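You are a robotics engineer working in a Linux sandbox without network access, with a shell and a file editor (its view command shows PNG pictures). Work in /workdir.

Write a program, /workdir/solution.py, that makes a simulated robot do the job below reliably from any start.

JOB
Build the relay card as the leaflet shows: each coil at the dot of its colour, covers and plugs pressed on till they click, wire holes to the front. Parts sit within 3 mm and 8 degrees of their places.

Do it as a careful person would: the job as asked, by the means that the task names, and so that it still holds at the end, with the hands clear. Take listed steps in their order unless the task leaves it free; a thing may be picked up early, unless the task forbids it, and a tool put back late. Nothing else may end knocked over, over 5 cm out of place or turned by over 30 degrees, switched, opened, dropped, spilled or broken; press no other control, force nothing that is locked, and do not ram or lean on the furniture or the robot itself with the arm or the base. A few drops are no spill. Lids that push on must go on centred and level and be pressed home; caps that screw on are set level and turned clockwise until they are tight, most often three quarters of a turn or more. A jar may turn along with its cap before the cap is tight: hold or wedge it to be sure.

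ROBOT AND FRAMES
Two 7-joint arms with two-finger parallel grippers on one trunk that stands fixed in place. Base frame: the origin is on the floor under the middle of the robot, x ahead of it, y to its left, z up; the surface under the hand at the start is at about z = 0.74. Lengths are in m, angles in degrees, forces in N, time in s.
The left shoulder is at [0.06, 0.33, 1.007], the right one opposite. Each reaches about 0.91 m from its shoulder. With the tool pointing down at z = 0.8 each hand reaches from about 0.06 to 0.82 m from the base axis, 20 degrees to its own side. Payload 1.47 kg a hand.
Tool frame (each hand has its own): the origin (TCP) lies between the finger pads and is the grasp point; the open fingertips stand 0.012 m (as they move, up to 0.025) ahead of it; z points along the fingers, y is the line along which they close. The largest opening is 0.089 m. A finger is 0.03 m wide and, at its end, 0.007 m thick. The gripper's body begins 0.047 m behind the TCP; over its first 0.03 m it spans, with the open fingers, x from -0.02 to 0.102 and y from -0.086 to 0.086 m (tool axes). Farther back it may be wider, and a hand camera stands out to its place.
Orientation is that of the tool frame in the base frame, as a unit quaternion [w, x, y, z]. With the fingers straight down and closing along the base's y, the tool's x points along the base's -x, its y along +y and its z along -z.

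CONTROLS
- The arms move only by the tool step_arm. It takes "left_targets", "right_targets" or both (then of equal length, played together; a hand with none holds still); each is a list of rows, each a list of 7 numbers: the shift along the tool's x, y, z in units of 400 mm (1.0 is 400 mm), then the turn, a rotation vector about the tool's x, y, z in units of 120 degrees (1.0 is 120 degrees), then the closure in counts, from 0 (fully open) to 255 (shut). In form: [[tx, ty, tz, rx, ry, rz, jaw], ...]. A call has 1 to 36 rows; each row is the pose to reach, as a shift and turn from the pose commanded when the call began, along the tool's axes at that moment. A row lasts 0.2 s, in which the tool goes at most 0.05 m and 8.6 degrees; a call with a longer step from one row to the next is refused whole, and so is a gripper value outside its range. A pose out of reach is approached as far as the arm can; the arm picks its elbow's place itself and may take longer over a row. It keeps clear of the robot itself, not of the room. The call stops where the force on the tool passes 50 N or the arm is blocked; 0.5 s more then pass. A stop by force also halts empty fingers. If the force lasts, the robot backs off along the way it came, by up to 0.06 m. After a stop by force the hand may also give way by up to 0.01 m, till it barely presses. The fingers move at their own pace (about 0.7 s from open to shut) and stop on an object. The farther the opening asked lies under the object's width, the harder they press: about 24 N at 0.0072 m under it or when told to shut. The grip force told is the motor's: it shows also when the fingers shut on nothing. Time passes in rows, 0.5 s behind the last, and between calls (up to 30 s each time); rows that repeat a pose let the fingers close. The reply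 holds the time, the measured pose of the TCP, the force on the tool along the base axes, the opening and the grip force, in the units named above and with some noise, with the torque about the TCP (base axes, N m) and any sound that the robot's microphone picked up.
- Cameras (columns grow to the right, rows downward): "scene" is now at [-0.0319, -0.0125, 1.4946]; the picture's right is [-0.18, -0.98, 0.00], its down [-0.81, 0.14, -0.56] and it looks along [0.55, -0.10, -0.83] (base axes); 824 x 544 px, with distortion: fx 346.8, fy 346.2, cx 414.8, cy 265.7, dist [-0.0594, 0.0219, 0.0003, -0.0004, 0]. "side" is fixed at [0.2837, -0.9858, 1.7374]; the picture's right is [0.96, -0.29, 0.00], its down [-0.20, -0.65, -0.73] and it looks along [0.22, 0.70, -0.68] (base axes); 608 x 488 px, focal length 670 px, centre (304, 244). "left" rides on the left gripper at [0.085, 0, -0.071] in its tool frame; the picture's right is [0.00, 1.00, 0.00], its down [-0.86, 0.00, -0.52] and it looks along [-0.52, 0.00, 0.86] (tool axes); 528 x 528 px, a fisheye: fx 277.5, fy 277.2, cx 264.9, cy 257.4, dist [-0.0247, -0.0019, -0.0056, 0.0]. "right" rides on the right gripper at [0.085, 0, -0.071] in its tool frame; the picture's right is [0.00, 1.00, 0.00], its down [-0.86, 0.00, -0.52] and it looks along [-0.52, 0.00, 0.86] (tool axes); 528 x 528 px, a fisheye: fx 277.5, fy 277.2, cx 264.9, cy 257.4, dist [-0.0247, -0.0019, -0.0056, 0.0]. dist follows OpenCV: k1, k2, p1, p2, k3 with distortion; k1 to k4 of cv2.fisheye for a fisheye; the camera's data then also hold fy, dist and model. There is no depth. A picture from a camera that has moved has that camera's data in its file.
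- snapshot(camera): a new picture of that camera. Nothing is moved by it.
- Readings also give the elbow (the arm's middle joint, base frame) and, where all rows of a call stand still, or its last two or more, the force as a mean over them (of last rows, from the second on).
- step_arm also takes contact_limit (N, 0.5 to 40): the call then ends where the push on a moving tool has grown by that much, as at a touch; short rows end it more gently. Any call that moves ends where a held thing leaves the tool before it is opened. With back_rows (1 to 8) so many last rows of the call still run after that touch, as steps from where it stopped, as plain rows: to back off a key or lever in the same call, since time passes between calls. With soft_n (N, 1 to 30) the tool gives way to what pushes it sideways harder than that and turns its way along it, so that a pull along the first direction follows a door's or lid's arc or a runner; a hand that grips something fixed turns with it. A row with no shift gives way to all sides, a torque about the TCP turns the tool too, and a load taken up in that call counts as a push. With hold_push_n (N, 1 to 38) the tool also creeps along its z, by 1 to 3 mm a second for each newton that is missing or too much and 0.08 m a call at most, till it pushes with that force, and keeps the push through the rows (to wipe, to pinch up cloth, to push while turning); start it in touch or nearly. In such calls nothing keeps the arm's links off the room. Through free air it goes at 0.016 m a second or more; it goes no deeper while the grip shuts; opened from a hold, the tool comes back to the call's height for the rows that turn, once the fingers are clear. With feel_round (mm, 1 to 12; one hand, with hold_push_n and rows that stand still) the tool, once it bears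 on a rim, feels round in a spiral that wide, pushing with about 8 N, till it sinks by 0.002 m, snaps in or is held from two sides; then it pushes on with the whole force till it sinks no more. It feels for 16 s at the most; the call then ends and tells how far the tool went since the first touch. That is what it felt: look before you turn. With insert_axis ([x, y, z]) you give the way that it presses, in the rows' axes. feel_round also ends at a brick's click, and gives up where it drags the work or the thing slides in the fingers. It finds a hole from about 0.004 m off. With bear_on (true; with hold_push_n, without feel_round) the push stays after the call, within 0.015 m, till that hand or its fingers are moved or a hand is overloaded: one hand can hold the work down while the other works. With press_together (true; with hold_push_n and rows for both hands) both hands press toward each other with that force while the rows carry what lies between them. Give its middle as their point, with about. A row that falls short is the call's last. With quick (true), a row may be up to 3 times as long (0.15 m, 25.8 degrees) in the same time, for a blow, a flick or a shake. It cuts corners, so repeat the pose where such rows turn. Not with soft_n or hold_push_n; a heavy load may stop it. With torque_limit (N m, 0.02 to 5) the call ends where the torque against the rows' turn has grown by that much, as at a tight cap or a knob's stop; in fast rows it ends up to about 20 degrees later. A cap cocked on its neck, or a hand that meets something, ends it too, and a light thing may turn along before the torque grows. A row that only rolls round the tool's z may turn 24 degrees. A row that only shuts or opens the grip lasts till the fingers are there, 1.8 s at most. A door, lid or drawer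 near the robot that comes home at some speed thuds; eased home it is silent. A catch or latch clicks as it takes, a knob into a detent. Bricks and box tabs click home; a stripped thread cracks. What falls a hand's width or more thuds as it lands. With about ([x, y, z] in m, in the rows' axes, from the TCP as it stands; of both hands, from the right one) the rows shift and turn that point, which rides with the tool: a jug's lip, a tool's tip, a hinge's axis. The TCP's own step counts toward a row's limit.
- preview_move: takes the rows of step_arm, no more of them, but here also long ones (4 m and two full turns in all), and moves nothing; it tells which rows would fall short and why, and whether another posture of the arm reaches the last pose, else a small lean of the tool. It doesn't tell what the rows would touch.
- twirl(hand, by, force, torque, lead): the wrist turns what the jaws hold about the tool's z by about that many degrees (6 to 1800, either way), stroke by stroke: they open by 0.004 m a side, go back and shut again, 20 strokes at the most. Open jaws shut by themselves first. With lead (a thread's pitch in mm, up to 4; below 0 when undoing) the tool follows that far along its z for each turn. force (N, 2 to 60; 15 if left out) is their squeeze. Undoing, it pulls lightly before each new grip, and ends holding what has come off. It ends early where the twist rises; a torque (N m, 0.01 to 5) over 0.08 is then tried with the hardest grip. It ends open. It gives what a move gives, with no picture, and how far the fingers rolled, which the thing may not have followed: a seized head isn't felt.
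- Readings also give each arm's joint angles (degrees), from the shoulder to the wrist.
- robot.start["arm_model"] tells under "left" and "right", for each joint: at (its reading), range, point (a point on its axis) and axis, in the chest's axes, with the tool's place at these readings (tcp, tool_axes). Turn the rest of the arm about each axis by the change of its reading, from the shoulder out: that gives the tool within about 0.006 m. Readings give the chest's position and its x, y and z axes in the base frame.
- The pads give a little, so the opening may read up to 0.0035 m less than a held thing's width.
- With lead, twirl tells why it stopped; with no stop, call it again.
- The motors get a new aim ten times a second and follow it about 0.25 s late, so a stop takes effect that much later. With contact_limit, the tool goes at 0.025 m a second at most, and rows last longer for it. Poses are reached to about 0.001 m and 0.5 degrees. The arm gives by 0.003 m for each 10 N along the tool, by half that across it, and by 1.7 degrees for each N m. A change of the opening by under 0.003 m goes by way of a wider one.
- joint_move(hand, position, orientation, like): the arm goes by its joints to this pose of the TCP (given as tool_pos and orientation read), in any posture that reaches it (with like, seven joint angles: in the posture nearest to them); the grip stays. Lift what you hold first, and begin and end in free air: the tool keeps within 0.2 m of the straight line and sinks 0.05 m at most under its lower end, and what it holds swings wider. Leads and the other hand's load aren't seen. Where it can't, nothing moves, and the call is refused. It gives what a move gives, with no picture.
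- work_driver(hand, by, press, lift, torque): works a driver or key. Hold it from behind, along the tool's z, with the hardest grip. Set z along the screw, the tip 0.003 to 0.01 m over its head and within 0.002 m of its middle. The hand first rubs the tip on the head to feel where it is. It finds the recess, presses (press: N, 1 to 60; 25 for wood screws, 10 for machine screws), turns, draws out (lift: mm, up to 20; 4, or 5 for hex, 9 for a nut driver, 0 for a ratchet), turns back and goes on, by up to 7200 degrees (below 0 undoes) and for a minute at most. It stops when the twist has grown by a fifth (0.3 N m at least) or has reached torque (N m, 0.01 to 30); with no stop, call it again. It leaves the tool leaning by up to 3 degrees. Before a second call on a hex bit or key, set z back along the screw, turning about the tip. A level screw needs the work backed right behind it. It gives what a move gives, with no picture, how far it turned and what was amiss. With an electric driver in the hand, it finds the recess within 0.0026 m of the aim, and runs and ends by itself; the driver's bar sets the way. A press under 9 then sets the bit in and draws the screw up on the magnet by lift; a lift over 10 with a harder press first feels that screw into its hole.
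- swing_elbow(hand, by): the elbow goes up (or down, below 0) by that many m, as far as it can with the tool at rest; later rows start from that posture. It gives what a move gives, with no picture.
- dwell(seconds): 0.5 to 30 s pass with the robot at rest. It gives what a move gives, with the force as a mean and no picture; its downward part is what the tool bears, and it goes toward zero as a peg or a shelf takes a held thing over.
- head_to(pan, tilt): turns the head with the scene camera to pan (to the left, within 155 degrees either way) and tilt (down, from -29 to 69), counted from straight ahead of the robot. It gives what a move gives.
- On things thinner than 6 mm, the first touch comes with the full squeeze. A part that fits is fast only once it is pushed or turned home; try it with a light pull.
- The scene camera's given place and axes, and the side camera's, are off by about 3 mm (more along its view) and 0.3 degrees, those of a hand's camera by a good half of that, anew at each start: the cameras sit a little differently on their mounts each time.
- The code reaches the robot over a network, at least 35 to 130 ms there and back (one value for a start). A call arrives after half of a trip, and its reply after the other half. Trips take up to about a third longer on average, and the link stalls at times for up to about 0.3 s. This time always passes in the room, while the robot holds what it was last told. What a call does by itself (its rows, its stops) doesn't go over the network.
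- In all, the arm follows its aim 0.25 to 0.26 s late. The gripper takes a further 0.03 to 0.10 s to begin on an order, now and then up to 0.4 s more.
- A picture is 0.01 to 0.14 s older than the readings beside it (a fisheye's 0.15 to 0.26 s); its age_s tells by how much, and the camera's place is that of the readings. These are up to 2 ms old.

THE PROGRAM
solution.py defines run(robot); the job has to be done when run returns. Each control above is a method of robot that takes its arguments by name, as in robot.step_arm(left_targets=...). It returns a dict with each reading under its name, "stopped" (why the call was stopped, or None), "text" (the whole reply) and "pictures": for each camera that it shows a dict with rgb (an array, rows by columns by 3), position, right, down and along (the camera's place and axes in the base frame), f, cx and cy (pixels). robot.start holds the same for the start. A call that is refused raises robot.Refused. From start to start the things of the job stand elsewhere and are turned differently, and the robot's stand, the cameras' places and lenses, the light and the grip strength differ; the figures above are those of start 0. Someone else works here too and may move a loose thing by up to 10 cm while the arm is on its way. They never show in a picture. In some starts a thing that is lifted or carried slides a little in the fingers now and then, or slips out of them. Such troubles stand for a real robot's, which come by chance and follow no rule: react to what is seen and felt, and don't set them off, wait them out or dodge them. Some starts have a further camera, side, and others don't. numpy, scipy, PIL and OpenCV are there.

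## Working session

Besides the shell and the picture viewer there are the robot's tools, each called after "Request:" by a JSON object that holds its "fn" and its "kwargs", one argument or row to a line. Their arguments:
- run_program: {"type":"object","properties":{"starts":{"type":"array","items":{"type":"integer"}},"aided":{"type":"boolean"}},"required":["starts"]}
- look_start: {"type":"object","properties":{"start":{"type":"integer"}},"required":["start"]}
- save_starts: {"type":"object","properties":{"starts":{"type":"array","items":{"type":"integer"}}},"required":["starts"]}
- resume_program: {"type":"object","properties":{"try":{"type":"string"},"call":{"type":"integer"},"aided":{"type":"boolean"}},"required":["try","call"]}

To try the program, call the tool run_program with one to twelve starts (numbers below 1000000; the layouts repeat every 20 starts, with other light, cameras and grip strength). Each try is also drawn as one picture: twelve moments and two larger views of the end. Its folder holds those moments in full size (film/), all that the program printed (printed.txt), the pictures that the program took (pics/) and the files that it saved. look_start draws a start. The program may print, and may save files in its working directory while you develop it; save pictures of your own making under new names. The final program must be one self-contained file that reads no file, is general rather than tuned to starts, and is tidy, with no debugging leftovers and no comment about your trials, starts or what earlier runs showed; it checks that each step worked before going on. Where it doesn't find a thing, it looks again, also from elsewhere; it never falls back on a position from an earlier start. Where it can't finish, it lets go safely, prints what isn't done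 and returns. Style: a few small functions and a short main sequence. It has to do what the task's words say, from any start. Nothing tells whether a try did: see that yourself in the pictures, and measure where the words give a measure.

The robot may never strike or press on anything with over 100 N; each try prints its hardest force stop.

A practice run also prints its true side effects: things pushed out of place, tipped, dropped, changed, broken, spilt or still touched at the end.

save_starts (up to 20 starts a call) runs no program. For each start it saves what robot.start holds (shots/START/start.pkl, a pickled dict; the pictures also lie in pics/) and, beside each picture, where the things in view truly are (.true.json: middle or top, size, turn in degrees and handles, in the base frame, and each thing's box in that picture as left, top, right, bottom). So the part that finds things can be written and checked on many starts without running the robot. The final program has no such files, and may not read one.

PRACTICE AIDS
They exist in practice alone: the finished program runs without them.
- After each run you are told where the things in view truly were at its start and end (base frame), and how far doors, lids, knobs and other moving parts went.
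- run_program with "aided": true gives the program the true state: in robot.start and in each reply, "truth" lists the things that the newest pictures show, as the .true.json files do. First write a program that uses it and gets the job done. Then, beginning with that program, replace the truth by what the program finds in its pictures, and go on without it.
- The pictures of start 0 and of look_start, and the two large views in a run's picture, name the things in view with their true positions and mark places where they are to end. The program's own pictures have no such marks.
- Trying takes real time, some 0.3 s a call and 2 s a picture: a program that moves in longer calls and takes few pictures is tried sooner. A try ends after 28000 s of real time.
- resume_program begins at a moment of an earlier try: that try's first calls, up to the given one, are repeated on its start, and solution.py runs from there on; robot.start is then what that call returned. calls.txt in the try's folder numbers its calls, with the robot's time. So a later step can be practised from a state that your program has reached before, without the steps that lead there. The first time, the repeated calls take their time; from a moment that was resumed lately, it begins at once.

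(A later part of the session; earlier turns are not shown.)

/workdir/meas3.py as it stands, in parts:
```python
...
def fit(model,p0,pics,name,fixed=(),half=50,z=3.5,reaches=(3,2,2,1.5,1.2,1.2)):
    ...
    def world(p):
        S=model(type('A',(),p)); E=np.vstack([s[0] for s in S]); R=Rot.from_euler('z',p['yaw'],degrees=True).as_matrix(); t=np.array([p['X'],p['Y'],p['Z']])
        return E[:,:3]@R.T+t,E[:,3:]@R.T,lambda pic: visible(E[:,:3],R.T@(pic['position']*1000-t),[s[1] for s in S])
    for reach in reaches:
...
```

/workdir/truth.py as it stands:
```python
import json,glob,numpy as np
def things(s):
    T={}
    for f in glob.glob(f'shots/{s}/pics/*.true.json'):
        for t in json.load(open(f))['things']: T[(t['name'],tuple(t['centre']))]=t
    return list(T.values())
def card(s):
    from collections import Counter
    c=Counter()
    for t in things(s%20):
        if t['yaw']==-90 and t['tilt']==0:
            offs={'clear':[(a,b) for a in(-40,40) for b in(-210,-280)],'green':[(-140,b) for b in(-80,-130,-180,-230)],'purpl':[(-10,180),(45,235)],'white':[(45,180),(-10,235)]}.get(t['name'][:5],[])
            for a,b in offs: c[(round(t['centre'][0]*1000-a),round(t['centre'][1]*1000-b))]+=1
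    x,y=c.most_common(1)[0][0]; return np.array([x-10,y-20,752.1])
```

```bash
cd /workdir; mkdir -p src
cat > src/a_geometry.py <<'E'
"""Builds the relay card: coils, armatures, covers, then plugs.

Each part is found by fitting its shape to hand camera pictures, gripped where the fingers
have room, measured again in the fingers, set in by feel and checked in a new picture.
Lengths are in mm, angles in degrees, poses are 4 x 4 matrices in the base frame.
"""
import itertools
from collections import namedtuple

import cv2
import numpy as np
from numpy.linalg import inv, norm
from scipy.optimize import least_squares
from scipy.spatial.transform import Rotation


# ---------------------------------------------------------------- poses and shapes

def pose(shift=(0, 0, 0), turn=(0, 0, 0)):
    """Pose, or stack of poses, from a shift and a rotation vector."""
    shift, turn = np.broadcast_arrays(np.asarray(shift, float), np.asarray(turn, float))
    T = np.tile(np.eye(4), shift.shape[:-1] + (1, 1))
    T[..., :3, :3] = Rotation.from_rotvec(np.radians(turn)).as_matrix()
    T[..., :3, 3] = shift
    return T


def turn_of(T):
    return Rotation.from_matrix(T[..., :3, :3]).as_rotvec(degrees=True)


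def apply(T, points):
    return np.asarray(points) @ T[:3, :3].T + T[:3, 3]


def unit(v):
    return v / (norm(v, axis=-1, keepdims=True) + 1e-9)


def lattice(*axes):
    return np.stack(np.meshgrid(*axes, indexing="ij"), -1).astype(float)


def rectangle(length, width, x=0, y=0):
    return np.array([(-1, -1), (1, -1), (1, 1), (-1, 1)]) * (length / 2, width / 2) + (x, y)


def circle(radius, x=0, y=0, corners=24):
    angle = np.arange(corners) * 2 * np.pi / corners
    return np.c_[x + radius * np.cos(angle), y + radius * np.sin(angle)]


def at_height(outline, z):
    return np.c_[outline, np.full(len(outline), z)]


def loop(corners):
    return list(zip(corners, np.roll(corners, -1, 0)))


class Prism:
    """An upright convex solid, with the name of its colour if that is telling."""

    def __init__(self, outline, bottom, top, colour=None):
        self.outline, self.colour = outline, colour
        self.foot, self.head = at_height(outline, bottom), at_height(outline, top)
        self.low, self.high = self.foot.min(0), self.head.max(0)
        sides = unit(np.cross(np.roll(self.foot, -1, 0) - self.foot, (0, 0, 1)))
        self.normals = np.vstack([sides, (0, 0, 1), (0, 0, -1)])
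        self.offsets = np.r_[(sides * self.foot).sum(1), top, -bottom]

    def lines(self):
        uprights = list(zip(self.foot, self.head)) if len(self.foot) == 4 else []
        return loop(self.foot) + loop(self.head) + uprights

    def patches(self, step):
        """Rows of point, normal and area that tile the surface."""
        def cuts(a, b):
            count = max(1, round(norm(b - a) / step))
            return np.linspace(a, b, 2 * count + 1)[1::2], norm(b - a) / count
        (xs, dx), (ys, dy), (zs, dz) = map(cuts, self.low, self.high)
        rows = [(*p[:2], z, *n, dz * cuts(a, b)[1]) for (a, b), n in zip(loop(self.foot), self.normals)
                for p in cuts(a, b)[0] for z in zs]
        for x, y in itertools.product(xs, ys):
            if (self.normals[:-2] @ (x, y, 0) < self.offsets[:-2]).all():
                rows += [(x, y, self.high[2], 0, 0, 1, dx * dy), (x, y, self.low[2], 0, 0, -1, dx * dy)]
        return np.array(rows)

    def hides(self, points, eye):
        slope = (eye - points) @ self.normals.T
        crossing = (self.offsets - 0.1 - points @ self.normals.T) / np.where(slope == 0, 1e-9, slope)
        return np.where(slope < 0, crossing, 0).max(1) < np.where(slope >= 0, crossing, 1).min(1)


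SIGHTS = unit(np.array([v for v in lattice(*[range(-4, 5)] * 3).reshape(-1, 3) if abs(v).max() == 4]))
COLOURS = ("orange", "purple", "white", "green", "clear")


class Shape:
    """Sample points on the edges and coloured faces of some prisms and of marks on them."""

    def __init__(self, prisms, marks=(), step=2.0):
        self.prisms = prisms
        lines = [(*line, 0) for p in prisms for line in p.lines()]
        lines += [(*line, 1) for mark in marks for line in loop(mark)]
        rows = []
        for a, b, is_mark in lines:
            count = max(1, round(norm(b - a) / step))
            rows += [(*p, *(b - a) / count, is_mark) for p in np.linspace(a, b, 2 * count + 1)[1::2]]
        rows = np.array(rows, np.float32)
        self.edges, self.runs, self.is_mark = rows[:, :3], rows[:, 3:6], rows[:, 6] > 0
        rows = np.array([(*row, COLOURS.index(p.colour)) for p in prisms if p.colour
                         for row in p.patches(1.5 * step)], np.float32).reshape(-1, 8)
        self.areas, self.colours = rows[:, 3:6] * rows[:, 6:7], rows[:, 7].astype(int)
        self.points = np.vstack([self.edges, rows[:, :3]])
        self.middle = (prisms[0].low + prisms[0].high) / 2
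        self.seen_from = np.array([self.visible(self.points, self.middle + 160 * s) for s in SIGHTS])
        lengths, areas = self.weights(SIGHTS)
        self.length, self.area = lengths.sum(1).mean(), areas.sum(1).mean() + 1e-9

    def visible(self, points, eye):
        return ~np.any([p.hides(points, eye) for p in self.prisms], 0)

    def weights(self, sights):
        """Edge length and face area that each sample shows from these directions."""
        seen, count = self.seen_from[(sights @ SIGHTS.T).argmax(1)], len(self.edges)
        lengths = np.sqrt(abs((self.runs ** 2).sum(1) - (sights @ self.runs.T) ** 2))
        return seen[:, :count] * lengths, seen[:, count:] * np.maximum(sights @ self.areas.T, 0)


# ---------------------------------------------------------------- the kit
# The card's frame has its origin in the middle of the board's top and x toward the back.
# A part's frame has its origin under it, and the card's axes once the part is in its seat.

class Kind(Shape):
    """A sort of part: its shape, the box that is gripped and its seat at a relay."""

    def __init__(self, name, prisms, marks, grip, depth, seat, entry, two_way=False, clicks=False, step=2.0):
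        super().__init__(prisms, marks, step)
        self.name, self.seat, self.two_way, self.clicks = name, seat, two_way, clicks
        self.grip = np.array(grip, float)  # size of the gripped box, which lies round the middle
        self.depth = depth                 # how far the fingertips should pass the middle
        self.entry = entry                 # height over its seat at which it can first touch


def coil(colour):
    flange = np.clip(circle(14.1), (-12, -13), (12, 13))
    prisms = [Prism(circle(9.7), 1.4, 17.6, "orange"), Prism(flange, 17.6, 19, colour),
              Prism(flange, 0, 1.4, None if colour == "white" else colour)]
    marks = [at_height(rectangle(7.6, 7.6), 19), at_height(rectangle(9.3, 25.6), 19),
             at_height(rectangle(7.6, 7.6), 0)]
    return Kind(colour + " coil", prisms, marks, (24, 26, 19), 1, (14, 0, 8), 20, two_way=True)


COILS = {colour: coil(colour) for colour in ("white", "purple")}
ARMATURE = Kind("armature", [Prism(rectangle(12.2, 13.8), 2.7, 12.8, "orange"),
                             Prism(rectangle(31, 21.6, 5.8), 0, 2.7)],
                [at_height(rectangle(3.8, 9.3, 15.5), z) for z in (0, 2.7)],
                (12, 14, 10), 3.5, (14, 0, 28), 8)
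COVER = Kind("cover", [Prism(rectangle(45.2, 34.5), 0, 41.6, "clear")], [],
             (46, 35, 42), 0, (19, 0, 4), 37, two_way=True, clicks=True, step=4.0)
PLUG = Kind("plug", [Prism(rectangle(14.8, 17.7), 8.2, 24, "green"),
                     Prism(rectangle(7.6, 14.6, 1.5), 0, 8.2, "green")],
            [np.roll(at_height(rectangle(3.7, 5, y, 13.8), -7.4), 1, 1) for y in (-5.3, 0, 5.3)]
            + [at_height(circle(1.7, 1, y, 6), 24) for y in (-5.3, 0, 5.3)],
            (15, 18, 16), 5, (-39.5, 0, 0), 8, clicks=True, step=1.7)
KINDS = (*COILS.values(), ARMATURE, COVER, PLUG)

RELAYS, DOT_X, MAT_Z, TABLE_Z = (90, 30, -30, -90), -15.5, -3, -12
CARD = Shape([Prism(rectangle(110, 260), MAT_Z, 0)]
             + [Prism(rectangle(length, width, x, y), bottom, top) for y in RELAYS
                for length, width, x, bottom, top in [(49, 37.6, 19, 0, 4), (41, 30, 19, 4, 8),
                                                      (7, 7, 14, 8, 28), (2, 20, 29.7, 8, 28),
                                                      (2, 8, 29.7, 28, 36), (13.2, 20, -38, 0, 8)]]
             + [Prism(rectangle(8, 196, x), MAT_Z, 6) for x in (-59, 59)]
             + [Prism(rectangle(60, 8, 0, y), MAT_Z, 6) for y in (-134, 134)],
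             [at_height(circle(8.2, DOT_X, y), 0) for y in RELAYS]
             + [at_height(circle(3.15, x, y, 16), 0) for x in (-49, 49) for y in (-124, 124)], step=10.0)
TRAY = ([Prism(rectangle(280, 600, -40), TABLE_Z - 50, MAT_Z), Prism(rectangle(3000, 3000), -200, TABLE_Z)]
        + [Prism(rectangle(28, 14, -110, y), MAT_Z, 5) for y in (85, 140, 195, 250)]
        + [Prism(rectangle(14, 21, -128.5, y), MAT_Z, 4.5) for y in (-60, -110, -160, -210)]
        + [Prism(rectangle(6.5, 6.5, x, y), MAT_Z, 5) for x in (0, 55) for y in (200, 255)])


class Part(namedtuple("Part", "kind pose score")):
    @property
    def middle(self):
        return apply(self.pose, self.kind.middle)


E
cat > src/b_vision.py <<'E'
# ---------------------------------------------------------------- pictures

def tip_reach(opening):
    """How far the fingertips stand ahead of the TCP."""
    return np.sqrt(55 ** 2 - (opening / 2 - 9) ** 2) - 30.2


def hand_boxes(opening):
    """Opposite corners, in the tool frame, of the pads, their backs, the knuckles, body and camera."""
    y, z = opening / 2, tip_reach(opening)
    finger = [((-15, y, z - 38), (15, y + 7, z)), ((-9, y, z - 40), (9, y + 13, z - 6.5)),
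              ((-14, y, z - 56), (14, y + 26, z - 39)), ((-9, y, z - 80), (9, min(y + 49, 86), z - 52))]
    fingers = [np.array(box) * (1, side, 1) for box in finger for side in (1, -1)]
    return fingers + [np.array(box) for box in [((-32, -53, -70), (32, 53, -45)),
                                                ((-60, -53, -200), (45, 53, -70)),
                                                ((45, -18, -110), (103, 18, -62))]]


def ramp(value, low, high):
    return np.clip((value - low) / (high - low), 0, 1)


class View:
    """A picture with its camera model and its maps of colours and edges.

    The correction is a shift and turn of the camera and changes of its f, cx and cy.
    """

    def __init__(self, picture, card=None, correction=np.zeros(9), tool=None, opening=None):
        self.picture = picture
        self.mount = pose(np.multiply(picture["position"], 1000),
                          turn_of(np.array([picture[k] for k in ("right", "down", "along")]).T))
        self.correct(correction)
        rgb = picture["rgb"].astype(np.float32)
        self.valid = np.ones(rgb.shape[:2], np.float32)
        if tool is not None:
            self.mask_hand(tool, opening)
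        rgb = cv2.GaussianBlur(rgb / self.grey(rgb, card), (0, 0), 0.55)
        self.map_colours(rgb)
        self.map_edges(rgb)

    def correct(self, correction):
        self.pose, self.lens = self.mount @ pose(correction[:3], correction[3:6]), correction[6:]
        return self

    def pixels(self, local):
        """Pixels of points given in the camera's frame."""
        p, k = self.picture, [float(v) for v in self.picture["dist"]]
        df, du, dv = map(float, self.lens)
        x, y, z = np.moveaxis(local, -1, 0)
        radius = np.hypot(x, y) + 1e-6
        angle = np.arctan2(radius, z)
        if p["model"] != "fisheye":
            angle, k = np.tan(np.minimum(angle, 1.1)), (k[0], k[1], k[4], 0)
        square = angle * angle
        scale = angle * (1 + square * (k[0] + square * (k[1] + square * (k[2] + square * k[3])))) / radius
        return np.stack([p["cx"] + du + (p["f"] + df) * scale * x, p["cy"] + dv + (p["fy"] + df) * scale * y], -1)

    def project(self, points):
        return self.pixels(apply(inv(self.pose), points))

    def sample(self, image, points):
        """Values of an image at a grid of points of the base frame."""
        return cv2.remap(image, self.project(points).astype(np.float32), None, cv2.INTER_LINEAR)

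    def mask_hand(self, tool, opening):
        lit = cv2.medianBlur(self.picture["rgb"].max(2), 9) > 6
        self.valid *= cv2.fillConvexPoly(np.zeros_like(self.valid), cv2.convexHull(cv2.findNonZero(lit * np.uint8(1))), 1)
        for low, high in hand_boxes(opening)[:7]:
            corners = lattice(*np.linspace(low, high, 3).T).reshape(-1, 3)
            outline = cv2.convexHull(self.project(apply(tool, corners)).round().astype(np.int32))
            cv2.fillConvexPoly(self.valid, outline, 0)
        self.valid = cv2.erode(self.valid, np.ones((5, 5)), borderValue=0)

    def grey(self, rgb, card):
        """The colour of the grey mat, or else of the picture's greyest parts."""
        if card is not None:
            mat = apply(card, lattice(range(-170, 100, 10), range(-290, 300, 10), [MAT_Z])[:, :, 0])
            seen = self.sample(self.valid, mat) > 0.99
            seen[10:25, 15:44] = False
            if seen.sum() > 30:
                return np.median(self.sample(rgb, mat)[seen], 0)
        spread = np.ptp(rgb, axis=2) / (rgb.max(2) + 1)
        return np.median(rgb[(spread < 0.3) & (rgb.max(2) > 60) & (rgb.max(2) < 250)], 0)

    def map_colours(self, rgb):
        r, g, b = np.moveaxis(np.log(rgb + 0.06), -1, 0)
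        red, blue = r - g, b - g
        self.colours = dict(
            orange=ramp(red - blue, 0.35, 0.6) * ramp(red, 0.05, 0.15),
            purple=ramp(np.minimum(red, blue), 0.07, 0.2),
            white=ramp(g, 0.1, 0.3) * ramp(np.hypot(red, blue), 0.3, 0.2),
            green=ramp(-np.maximum(red, blue), 0.13, 0.24),
            clear=ramp(blue, -0.01, -0.045) * ramp(blue, -0.24, -0.17) * ramp(red, 0.2, 0.12)
            * ramp(red, -0.6, -0.45) * ramp(g, 0.4, 0.25) * ramp(g, -1.0, -0.8))
        self.votes = (np.array([self.colours[name] for name in COLOURS]) - 0.5) * self.valid

    def map_edges(self, rgb):
        mixed = rgb @ np.float32([(0.33, 0.5, 1.2), (0.34, -1, 0), (0.33, 0.5, -1.2)])
        self.slopes = [cv2.Scharr(mixed, -1, *order) / 32 for order in ((1, 0), (0, 1))]
        du, dv = self.slopes
        angle = np.arctan2(2 * (du * dv).sum(2), (du * du - dv * dv).sum(2)) / 2
        strength = 1000 * np.sqrt((du * du + dv * dv).sum(2))
        edges = cv2.Canny(np.int16(strength * np.cos(angle)), np.int16(strength * np.sin(angle)), 14, 24,
                          L2gradient=True) > 0
        self.gaps = np.array([cv2.distanceTransform(
            np.uint8(~(edges & (abs(np.sin(angle - i * np.pi / 8)) > 0.92))), cv2.DIST_L2, 3) for i in range(8)])

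    def match_edges(self, shape, T, reach):
        """Indices of the shape's edge samples, the pixels of the edges found near them, their normals."""
        index = np.flatnonzero(shape.visible(shape.edges, apply(inv(T), self.pose[:3, 3])))
        at = self.project(apply(T, shape.edges[index]))
        normals = unit(self.project(apply(T, (shape.edges + 0.1 * shape.runs)[index])) - at)[:, ::-1] * (1, -1)
        steps = np.arange(-reach - 0.5, reach + 0.6, 0.5)
        line = np.float32(at[:, None] + steps[:, None] * normals[:, None])
        strength = norm(sum(cv2.remap(slope, line, None, cv2.INTER_CUBIC) * normals[:, None, i:i + 1]
                            for i, slope in enumerate(self.slopes)), axis=2)
        before, here, after = strength[:, :-2], strength[:, 1:-1], strength[:, 2:]
        peaks = (here > before) & (here >= after) & (here > 0.013)
        best = (peaks * np.sqrt(here) * np.exp(-(steps[1:-1] / reach) ** 2)).argmax(1)
        before, here, after, found = (a[np.arange(len(best)), best] for a in (before, here, after, peaks))
        offset = steps[best + 1] + 0.25 * (after - before) / np.maximum(2 * here - before - after, 1e-9)
        found &= cv2.remap(self.valid, line, None, cv2.INTER_NEAREST).min(1) > 0
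        return index[found], (at + offset[:, None] * normals)[found], normals[found]

    def misses(self, shape, T, match):
        index, pixels, normals = match
        return ((self.project(apply(T, shape.edges[index])) - pixels) * normals).sum(1)

    def agreement(self, shape, poses, slack):
        """For each pose, how well edges (within slack mm) and colours fit: about 1 at best, under 0 for no fit."""
        local = np.float32(inv(self.pose) @ poses)
        turn, shift = local[:, :3, :3].transpose(0, 2, 1), local[:, None, :3, 3]
        middle = np.float32(shape.middle) @ turn + shift[:, 0]
        lengths, areas = shape.weights(-unit(np.einsum("kij,kj->ki", turn, middle)))
        u, v = np.moveaxis(np.clip(self.pixels(shape.points @ turn + shift) + 0.5, 0,
                                   np.subtract(self.valid.shape[::-1], 1)).astype(np.int32), -1, 0)
        stretch = self.pixels(middle[0] + np.eye(3, dtype=np.float32)) - self.pixels(middle[0])
        runs, count = shape.runs @ (turn @ stretch), len(shape.edges)
        way = np.rint(np.arctan2(runs[..., 1], runs[..., 0]) * (8 / np.pi)).astype(np.int32) % 8
        gaps = self.gaps[way, v[:, :count], u[:, :count]] / max(slack * norm(stretch) / 1.4, 1.3)
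        edges = (np.exp(-gaps ** 2 / 2) - 0.4) * self.valid[v[:, :count], u[:, :count]]
        faces = self.votes[shape.colours, v[:, count:], u[:, count:]]
        return (edges * lengths).sum(1) / shape.length + (faces * areas).sum(1) / shape.area


# ---------------------------------------------------------------- fitting shapes to pictures

def agreement(shape, poses, views, slack=0.6):
    return np.mean([view.agreement(shape, np.reshape(poses, (-1, 4, 4)), slack) for view in views], 0)


def nudged(shape, poses, steps, axes):
    """The poses shifted, and turned about the shape's middle, by steps along the given axes."""
    steps = np.asarray(steps)
    change = pose(steps[..., :3] @ axes.T, steps[..., 3:] @ axes.T)
    middle = poses[..., :3, :3] @ shape.middle + poses[..., :3, 3]
    change[..., :3, 3] += middle - np.einsum("...ij,...j->...i", change[..., :3, :3], middle)
    return change @ poses


def climb(shape, seeds, views, spread, axes=np.eye(3)):
    """Improves the most promising seeds by ever smaller random steps; returns the best few."""
    random, slack = np.random.default_rng(0), max(spread[:3])
    scores = agreement(shape, seeds, views, slack)
    for keep, scale in [(48, 1), (32, 0.8), (24, 0.6), (16, 0.45), (12, 0.3), (8, 0.2)]:
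        seeds = seeds[np.argsort(-scores)[:keep]]
        brood = min(150, 600 // len(seeds))
        steps = random.normal(size=(len(seeds), brood, 6)) * (random.random((len(seeds), brood, 6)) < 0.6)
        steps[:, 0] = 0
        tries = nudged(shape, np.repeat(seeds, brood, 0), steps.reshape(-1, 6) * spread * scale, axes)
        scores = agreement(shape, tries, views, slack * scale * 0.8).reshape(-1, brood)
        seeds, scores = tries[np.arange(len(seeds)) * brood + scores.argmax(1)], scores.max(1)
    return seeds[np.argsort(-scores)]


def refine(shape, start, views, freedom=(5, 5, 5, 20, 20, 20), axes=np.eye(3)):
    """Pulls the shape's edges onto those of the pictures, each way as far as its freedom allows."""
    step = np.zeros(6)
    for reach in (3, 2.5, 2, 1.5, 1.5):
        poses = nudged(shape, start, step + 0.01 * np.eye(7, 6, -1), axes)
        matches = [view.match_edges(shape, poses[0], reach) for view in views]
        misses = np.array([np.concatenate([v.misses(shape, T, m) for v, m in zip(views, matches)]) for T in poses])
        slopes, prior, change = (misses[1:] - misses[0]) / 0.01, 1 / np.square(freedom), np.zeros(6)
        for _ in range(3):
            weighted = slopes / (1 + ((misses[0] + change @ slopes) * 3 / reach) ** 2)
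            change = -np.linalg.solve(weighted @ slopes.T + np.diag(prior), weighted @ misses[0] + prior * step)
        step += change
    return nudged(shape, start, step, axes)


def aligned(shape, T, direction):
    """The pose turned so that its nearest axis lies along the direction, and the angle that took."""
    along = direction @ T[:3, :3]
    axis = abs(along).argmax()
    angle = np.degrees(np.arccos(min(abs(along[axis]), 1)))
    turn = unit(np.cross(T[:3, axis] * np.sign(along[axis]), direction)) * angle
    return nudged(shape, T, (0, 0, 0, *turn), np.eye(3)), angle


def settle(kind, T, views):
    """The part refined from a rough pose; one that is nearly level is taken to be level."""
    T = refine(kind, T, views)
    level, lean = aligned(kind, T, np.array([0, 0, 1]))
    if lean < 6:
        T = refine(kind, level, views, (5, 5, 5, 0.001, 0.001, 20))
    return Part(kind, T, agreement(kind, T, views)[0] + 0.03 * (lean < 6) + 0.03 * (T[2, 2] > 0.7))


FACES_DOWN = pose(turn=[(0, 0, 0), (90, 0, 0), (-90, 0, 0), (0, 90, 0), (0, -90, 0), (180, 0, 0)])
ATTITUDES = np.array([lean @ pose(turn=(0, 0, yaw)) @ face for face in FACES_DOWN for yaw in range(0, 360, 15)
                      for lean in pose(turn=np.vstack([(0, 0, 0), at_height(circle(24, corners=6), 0)]))])


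def fit_part(kind, spot, views):
    """The best fit of a part near a spot, standing or lying in any way."""
    seeds = pose(spot) @ ATTITUDES @ pose(-kind.middle)
    size, upright = kind.grip.max() / 12 + 1, ATTITUDES[:, 2, 2]
    standing = climb(kind, seeds[upright > 0.99], views, (size, size, size, 0, 0, 8))
    others = climb(kind, seeds[upright < 0.99], views, (size, size, size, 8, 8, 8))
    return max((settle(kind, T, views) for T in [*standing[:4], *others[:5]]), key=lambda part: part.score)


def find_spots(kind, views, card, area):
    """Places in an area of the card's frame where the views agree on a part's colours."""
    grid = apply(card, lattice(np.arange(*area[0], 2), np.arange(*area[1], 2),
                               kind.middle[2] + np.arange(TABLE_Z, 22, 4.5)))
    window = (int(kind.grip.min() / 4) * 2 + 1,) * 2
    flat, shares, seen = grid.reshape(len(grid), -1, 3), [], []
    for view in views:
        colour = np.max([view.colours[p.colour] for p in kind.prisms if p.colour], 0)
        share, valid = (cv2.blur(view.sample(m, flat).reshape(grid.shape[:3]), window) for m in (colour, view.valid))
        shares.append(np.where(valid > 0.9, share, 1))
        seen.append(valid > 0.9)
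    votes = cv2.blur(np.min(shares, 0) * (np.sum(seen, 0) >= 2), window)
    for _ in range(12):
        peak = np.unravel_index(votes.argmax(), votes.shape)
        if votes[peak] < 0.45:
            return
        yield grid[peak], [view for view, sees in zip(views, seen) if sees[peak]]
        votes[norm((grid - grid[peak])[..., :2], axis=-1) < 0.75 * kind.grip.max() + 3] = 0


def find_parts(views, card, area, kinds=KINDS):
    """The parts in an area of the card's frame; of two fits in one place the better one stays."""
    fits = [fit_part(kind, spot, sorted(seeing, key=lambda view: norm(view.pose[:3, 3] - spot))[:3])
            for kind in kinds for spot, seeing in find_spots(kind, views, card, area)]
    parts = []
    for fit in sorted(fits, key=lambda part: -part.score):
        apart = all(norm(fit.middle - p.middle) > 0.45 * (fit.kind.grip.min() + p.kind.grip.min()) for p in parts)
        if fit.score > FOUND and apart:
            parts.append(fit)
    return parts


FOUND = 0.2


def find_card(view, height):
    """The card's rough pose in a picture of the whole table, or None."""
    grid = lattice(range(150, 900, 2), range(-600, 600, 2), [height])[:, :, 0]
    green = np.uint8(view.sample(view.colours["green"] * view.valid, grid) > 0.5)
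    outlines = cv2.findContours(cv2.morphologyEx(green, cv2.MORPH_CLOSE, np.ones((7, 7))),
                                cv2.RETR_EXTERNAL, cv2.CHAIN_APPROX_SIMPLE)[0]
    for outline in outlines:
        (v, u), sides, angle = cv2.minAreaRect(outline)
        if 110 < max(sides) < 145 and 38 < min(sides) < 70:
            yaw = -angle + (0 if sides[0] > sides[1] else 90)
            seeds = pose(grid[round(u), round(v)], [(0, 0, yaw), (0, 0, yaw + 180)])
            return climb(CARD, seeds, [view], (4, 4, 0, 0, 0, 1))[0]
    return None


def find_leaflet(view, card):
    """Slabs that lean back from wherever something big and white rises behind the mat."""
    grid = lattice(range(106, 400, 2), range(-500, 500, 2), [TABLE_Z])[:, :, 0]
    white = np.uint8(view.sample(view.colours["white"], apply(card, grid)) > 0.5)
    white = cv2.morphologyEx(cv2.morphologyEx(white, cv2.MORPH_CLOSE, np.ones((5, 5))), cv2.MORPH_OPEN, np.ones((9, 23)))
    slabs = []
    for column in range(0, white.shape[1], 20):
        rows = np.flatnonzero(white[:, column:column + 20].any(1))
        if len(rows):
            slabs.append((card @ pose(grid[rows[0], column + 10], (0, 15, 0)), Prism(rectangle(100, 44, 44), 0, 300)))
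    return slabs


def calibrate(views, card):
    """The camera's correction and the card's pose, from the card's dots and pads in several views."""
    matches = []
    for view in views:
        T = refine(CARD, climb(CARD, card[None], [view], (4, 4, 1.5, 0, 0, 1))[0], [view], (5, 5, 5, 1, 1, 3))
        match = view.match_edges(CARD, T, 2)
        matches.append([column[CARD.is_mark[match[0]]] for column in match])

    def moved(x):
        return card @ pose(x[9:12], (0, 0, x[12]))

    def misses(x):
        prior = x[:9] / (2, 2, 3, 0.25, 0.25, 0.25, 1, 1, 1)
        return np.concatenate([v.correct(x[:9]).misses(CARD, moved(x), m) for v, m in zip(views, matches)]
                              + [np.repeat(0.1 * prior, 25)])
    fit = least_squares(misses, least_squares(misses, np.zeros(13), loss="soft_l1").x, loss="cauchy", f_scale=0.3)
    good = len(fit.fun) > 500 and np.percentile(abs(fit.fun), 75) < 0.6
    return (fit.x[:9], moved(fit.x)) if good else None


E
cat > lib.py <<'E'
import glob,pickle,time
for f in sorted(glob.glob('/workdir/src/[a-y]_*.py')): exec(compile(open(f).read(),f,'exec'))
np.set_printoptions(suppress=True,precision=2,linewidth=200)
def load(f): return pickle.load(open(f,'rb'))
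def oldview(f,card=None,c=np.zeros(9)):
    d=load(f); T=np.eye(4); T[:3,:3]=d['R']; T[:3,3]=d['p']*1000
    v=View(d['pic'],card,c,T if d['pic']['model']=='fisheye' else None,d['w']*1000); v.truth=d['truth']; v.h=d['h']; return v
def draw(v,shape,T,half=45,size=300,c=None):
    c=v.project(apply(T,shape.middle)) if c is None else c; z=size/2/half
    M=np.array([[z,0,-(c[0]-half)*z],[0,z,-(c[1]-half)*z]],float)
    im=cv2.warpAffine(np.ascontiguousarray(v.picture['rgb'][...,::-1]),M,(size,size),flags=cv2.INTER_CUBIC)
    ok=shape.visible(shape.edges,apply(inv(T),v.pose[:3,3]))
    for u in v.project(apply(T,shape.edges[ok])):
        val=v.valid[int(np.clip(u[1],0,v.valid.shape[0]-1)),int(np.clip(u[0],0,v.valid.shape[1]-1))]; u=(u-c+half)*z
        cv2.circle(im,(int(u[0]*8),int(u[1]*8)),7,(0,0,255) if val else (255,128,0),-1,cv2.LINE_AA,3)
    return np.ascontiguousarray(im[::-1,::-1])
def label(im,t): cv2.putText(im,t,(2,12),0,0.42,(0,0,0),3); cv2.putText(im,t,(2,12),0,0.42,(0,255,255),1); return im
def grid(ims,n):
    ims=list(ims)
    while len(ims)%n: ims.append(np.zeros_like(ims[0]))
    return np.vstack([np.hstack(ims[i:i+n]) for i in range(0,len(ims),n)])
def compare(p,truth):
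    lo=np.min([q.low for q in p.kind.prisms],0); hi=np.max([q.high for q in p.kind.prisms],0); c=apply(p.pose,(lo+hi)/2)
    T=[t for t in truth if t['name'].endswith(p.kind.name)]
    if not T: return None
    t=min(T,key=lambda t:norm(np.array(t['centre'])*1000-c)); e=c-np.array(t['centre'])*1000
    if norm(e)>10: return None
    yaw=np.degrees(np.arctan2(-p.pose[1,1],-p.pose[0,1])); m=180 if p.kind.two_way else 360
    return t,e,(yaw-t['yaw']+m/2)%m-m/2,np.degrees(np.arccos(np.clip(p.pose[2,2],-1,1)))-t['tilt']
E
cat > t_cal.py <<'E'
import time; t=time.time()
from lib import *
import truth
print('import',time.time()-t,[(k.name,len(k.edges),len(k.points)) for k in KINDS],len(CARD.points))
for s in range(20):
    v=View(load(f'shots/{s}/start.pkl')['pictures']['scene']); C=find_card(v,752)
    print(s,None if C is None else np.r_[C[:2,3]-truth.card(s)[:2],turn_of(C)[2]].round(1),end='; ')
print(); out={}
for s in (0,1,6,7,9,14):
    D=f'runs/004_start{s}/'; C=find_card(oldview(D+'head.pkl'),752)
    print('leaflet',[tuple((inv(C)@T)[:2,3].round().astype(int).tolist()) for T,_ in find_leaflet(oldview(D+'head.pkl',C),C)])
    for h in 'lr':
        t=time.time(); V=[oldview(D+f'{h}c{i}.pkl',C) for i in range(4)]; t1=time.time()
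        c,T=calibrate(V,C); out[s,h]=c,T
        print(s,h,c,T[:3,3]-truth.card(s),turn_of(T)[2].round(2),round(t1-t,2),round(time.time()-t1,2))
pickle.dump(out,open('cal4.pkl','wb'))
E
export OMP_NUM_THREADS=1; python t_cal.py
```

```text
import 3.900779962539673 [('white coil', 308, 652), ('purple coil', 308, 812), ('armature', 212, 306), ('cover', 120, 412), ('plug', 232, 562)] 1096
0 [6.  6.  0.2]; 1 [ 1.8 -4.5 -0.5]; 2 [3.8 0.8 0. ]; 3 [-2.5 -0.1 -0.2]; 4 [-4.7  9.1 -0.1]; 5 [1.4 3.3 0. ]; 6 [5.2 1.6 0.7]; 7 [1.2 4.2 0.5]; 8 [ 3.4  1.9 -0.3]; 9 [ 2.3 -3.6 -0.2]; 10 [13.  -2.3  0.1]; 11 [ 2.9 -3.1 -0.5]; 12 [2.5 1.3 0.4]; 13 [-3.5 -0.8  0.5]; 14 [ 3.4 -0.8  0.5]; 15 [7.1 2.9 0.6]; 16 [-6.2 -1.5  0.1]; 17 [ 1.   1.3 -0.1]; 18 [ 4.9  3.4 -0.3]; 19 [6. 0. 0.]; 
leaflet [(390, -360), (226, -320), (220, -280), (210, -240), (200, -200), (192, -160), (182, -120), (172, -80), (164, -40), (154, 0), (146, 40), (146, 80), (146, 120), (282, 160)]
0 l [ 1.76 -0.7   1.74 -0.31  0.47 -0.23 -0.2   0.75  0.36] [-0.68  0.75  0.37] 0.45 0.49 0.69
0 r [-1.34  0.56 -3.06 -0.07  0.09  0.07 -0.06  0.52  0.14] [-0.76  0.14  0.28] -0.12 0.59 0.7
leaflet [(348, -200), (146, -160), (146, -120), (146, -80), (152, -40), (158, 0), (164, 40), (170, 80), (178, 120), (184, 160), (192, 200), (196, 240), (204, 280), (348, 320)]
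1 l [-0.57  0.65 -0.   -0.27  0.24  0.13 -0.36  0.88  0.01] [-0.42 -0.29  0.12] -0.08 0.4 0.48
1 r [ 0.95  0.63 -1.5  -0.09  0.11  0.1   0.06  0.23  0.14] [ 0.07 -0.3   0.23] -0.01 0.37 0.49
leaflet [(178, -160), (176, -120), (172, -80), (168, -40), (166, 0), (162, 40), (160, 80), (156, 120), (154, 160), (154, 200), (154, 240), (158, 280), (278, 320)]
6 l [ 1.3   1.5   3.   -0.16  0.37 -0.27 -0.02  0.21  0.31] [ 0.43 -0.35 -0.21] 0.26 0.48 0.59
6 r [ 0.6   0.7   0.02 -0.23  0.31 -0.32  0.22  0.38  0.11] [0.35 0.07 0.04] 0.22 0.44 0.58
leaflet [(330, -320), (188, -280), (166, -240), (166, -200), (168, -160), (170, -120), (172, -80), (172, -40), (174, 0), (176, 40), (178, 80), (178, 120), (180, 160), (286, 200)]
7 l [ 0.72  0.22  1.35 -0.29  0.14  0.38  0.26  0.9   0.35] [-0.35  0.81 -0.19] -0.46 0.4 0.52
7 r [-0.69  0.32 -0.36 -0.07 -0.01  0.25 -0.44  0.31 -0.04] [-0.57  0.54  0.57] -0.24 0.37 0.56
leaflet [(184, -160), (180, -120), (176, -80), (176, -40), (174, 0), (172, 40), (170, 80), (168, 120), (166, 160), (166, 200), (164, 240), (164, 280), (270, 320)]
9 l [-0.55 -0.16 -1.3  -0.2  -0.08  0.18  0.1   0.85  0.42] [-0.91  0.12  0.62] -0.19 0.46 0.72
9 r [-0.68 -1.96 -0.45 -0.06  0.1   0.06 -0.1   0.37  0.33] [-0.6  -0.35  0.44] -0.14 0.43 0.52
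leaflet [(354, -240), (192, -200), (192, -160), (190, -120), (188, -80), (186, -40), (186, 0), (184, 40), (184, 80), (182, 120), (182, 160), (182, 200), (182, 240), (304, 280)]
14 l [ 0.92  1.29 -1.05 -0.11  0.15 -0.08 -0.54  0.36 -0.05] [0.56 0.14 0.63] -0.07 0.39 0.55
14 r [ 1.06  0.94  0.53  0.11  0.03 -0.05 -0.32  0.24  0.01] [ 0.27  0.27 -0.04] -0.05 0.42 0.56
```

```bash
cd /workdir; cat > t_parts.py <<'E'
from lib import *
import sys
cal=load('cal4.pkl'); ims=[]; mode=sys.argv[1]; E={}
for s in map(int,sys.argv[2:]):
    D=f'runs/004_start{s}/'; T0=sorted(load(D+'head.pkl')['truth'],key=lambda t:t['centre'][1])
    import truth; T0=sorted(truth.things(s),key=lambda t:t['centre'][1])
    groups=[[f,f[:-5]+'1.pkl'] for f in sorted(glob.glob(D+'i*_0.pkl'))] if mode=='i' else [[D+f'{h}s{i}.pkl' for i in range(4)] for h in 'lr']
    for fs in groups:
        h=load(fs[0])['h'][0]; c,C=cal[s,h]; V=[oldview(f,C,c) for f in fs]; TT=V[-1].truth+T0
        if mode=='i':
            m=(V[0].pose[:3,3]+V[1].pose[:3,3])/2; m=m+65*unit(V[0].pose[:3,2]*[1,1,0]); m=apply(inv(C),m); area=[(m[0]-40,m[0]+40),(m[1]-40,m[1]+40)]
        else: area=[(-250,160),(-20,400) if h=='l' else (-400,20)]
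        t=time.time(); P=find_parts(V,C,area); t=time.time()-t; got=[]
        for p in P:
            r=compare(p,TT); rel=apply(inv(C),p.middle).round()
            bad=r is None or abs(r[1]).max()>(1.5 if mode=='i' else 3) or abs(r[2])>(4 if mode=='i' else 8) and abs(r[0]['tilt']-90)>5 or abs(r[3])>(4 if mode=='i' else 10) or p.score<0.45
            if r: got.append(r[0]['centre']); E.setdefault(p.kind.name,[]).append([*r[1],r[2] if r[0]['tilt']<80 else 0,r[3],p.score])
            if bad:
                print(fs[0][9:],p.kind.name,rel,round(p.score,2),r and (r[1].round(1),round(r[2],1),round(r[3],1),r[0]['tilt']),'t',round(t,1))
                ims+=[label(draw(v,p.kind,p.pose,p.kind.grip.max()*0.9+14,195),f'{s} {p.kind.name} {p.score:.2f}') for v in sorted(V,key=lambda v:norm(v.pose[:3,3]-p.middle))[:2]]
        for tt in V[-1].truth:
            q=apply(inv(C),np.array(tt['centre'])*1000)
            if area[0][0]+8<q[0]<area[0][1]-8 and area[1][0]+8<q[1]<area[1][1]-8 and tt['centre'] not in got: print(fs[0][9:],'MISSED',tt['name'],q.round())
for k,v in E.items(): print(k,len(v),'mean',np.mean(v,0),'sd',np.std(v,0),'min score',np.min(v,0)[-1].round(2))
if ims: cv2.imwrite(f'v/{mode}{sys.argv[2]}.png',grid(ims[:48],8))
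E
export OMP_NUM_THREADS=1; (time python t_parts.py i 0 1 6 > o1.txt 2>&1 &  python t_parts.py i 7 9 14 > o2.txt 2>&1; wait); cat o1.txt o2.txt
```

```text
start0/i05_0.pkl cover [ -20. -172.   18.] 0.42 (array([-0.7,  0.4,  0.5]), np.float64(0.5), np.float64(0.0), 0) t 4.3
start0/i05_0.pkl white coil [ -54. -115.   24.] 0.27 None t 4.3
start0/i10_0.pkl white coil [ 57. 199.   7.] 0.83 (array([-0.7,  0.3,  1.6]), np.float64(-0.8), np.float64(0.0), 0) t 3.8
start1/i05_0.pkl plug [-145. -175.    4.] 0.61 (array([-0.3,  3.3, -3.5]), np.float64(-0.2), np.float64(-90.0), 90) t 3.9
start1/i15_0.pkl armature [ 28. 339.  -3.] 1.3 (array([-0.5, -1.1,  1.5]), np.float64(0.4), np.float64(0.0), 0) t 3.1
start6/i11_0.pkl white coil [155. 240.  10.] 0.44 None t 5.9
start6/i11_0.pkl white coil [146. 212.  21.] 0.23 None t 5.9
cover 5 mean [ 0.11 -0.14 -0.26  0.13  0.    0.63] sd [0.7  0.39 0.44 0.37 0.   0.11] min score 0.42
armature 12 mean [-0.15 -0.21  0.81  0.27 -0.24  1.27] sd [0.46 0.86 0.52 0.51 0.43 0.05] min score 1.19
plug 16 mean [-0.01  0.29  0.07  0.49 -5.87  0.75] sd [ 0.6   0.85  1.    0.65 21.73  0.08] min score 0.61
white coil 5 mean [-0.55  0.15  1.23  1.01  0.    0.83] sd [0.38 0.47 0.26 1.06 0.   0.09] min score 0.72
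purple coil 3 mean [-0.24  0.01  0.88  1.25  0.    0.92] sd [0.38 0.5  0.25 0.51 0.   0.02] min score 0.89
start7/i06_0.pkl armature [-174.  -89.    6.] 1.14 (array([-0.2,  0.7,  1.9]), np.float64(-0.3), np.float64(0.0), 0) t 2.8
start9/i13_0.pkl MISSED white coil [-20. 256.   5.]
start9/i15_0.pkl armature [-130.  340.   -3.] 1.29 (array([-1.1,  0.4,  1.9]), np.float64(-0.3), np.float64(0.0), 0) t 3.0
start14/i10_0.pkl white coil [ 55. 200.   7.] 1.03 (array([0.5, 0.1, 1.7]), np.float64(-0.7), np.float64(0.0), 0) t 1.2
start14/i15_0.pkl armature [-130.  335.   -3.] 1.33 (array([ 0.8, -0.4,  2. ]), np.float64(-0.2), np.float64(0.0), 0) t 3.1
cover 5 mean [-0.06  0.06  0.08 -0.41  0.    0.66] sd [0.34 0.34 0.52 0.35 0.   0.07] min score 0.59
plug 8 mean [-0.39  0.32  0.67  0.68 -0.44  0.74] sd [0.38 0.53 0.49 0.57 1.16 0.08] min score 0.53
armature 12 mean [-0.11  0.24  1.13 -0.09 -0.26  1.25] sd [0.57 0.5  0.57 0.62 1.19 0.09] min score 1.1
white coil 3 mean [-0.19  0.34  1.28 -0.85  0.    0.94] sd [0.52 0.23 0.36 0.45 0.   0.14] min score 0.74
purple coil 3 mean [-0.11  0.37  1.01  0.55  0.    0.94] sd [0.59 0.11 0.24 0.96 0.   0.05] min score 0.87
real	1m27.840s
user	1m26.296s
sys	0m0.460s
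```

```bash
cd /workdir; cat > t_maps.py <<'E'
from lib import *
cal=load('cal4.pkl')
def maps(v,P,names,half=60,size=260):
    c=v.project(P); z=size/2/half; M=np.array([[z,0,-(c[0]-half)*z],[0,z,-(c[1]-half)*z]],float)
    w=lambda a,f=cv2.INTER_LINEAR: cv2.warpAffine(np.ascontiguousarray(a),M,(size,size),flags=f)[::-1,::-1]
    return [w(v.picture['rgb'][...,::-1]),w(np.uint8(255*np.dstack([v.colours[n] for n in names]))),w(np.uint8(255*np.dstack([v.gaps.min(0)==0]*3)),0)]
if __name__=='__main__':
  ims=[]
  for s,h,n,P,names,half in [(1,'r','i05',(-145,-179,4),['white','green','clear'],50),(9,'l','i13',(-20,256,5),['white','purple','orange'],50),(0,'r','i05',(-20,-172,18),['white','green','clear'],100),(6,'l','i11',(104,211,5),['white','purple','orange'],90)]:
    c,C=cal[s,h]
    for i in (0,1): ims+=maps(oldview(f'runs/004_start{s}/{n}_{i}.pkl',C,c),apply(C,P),names,half)
  cv2.imwrite('v/a.png',grid(ims,6))
E
python t_maps.py
```

```text
(no output)
```

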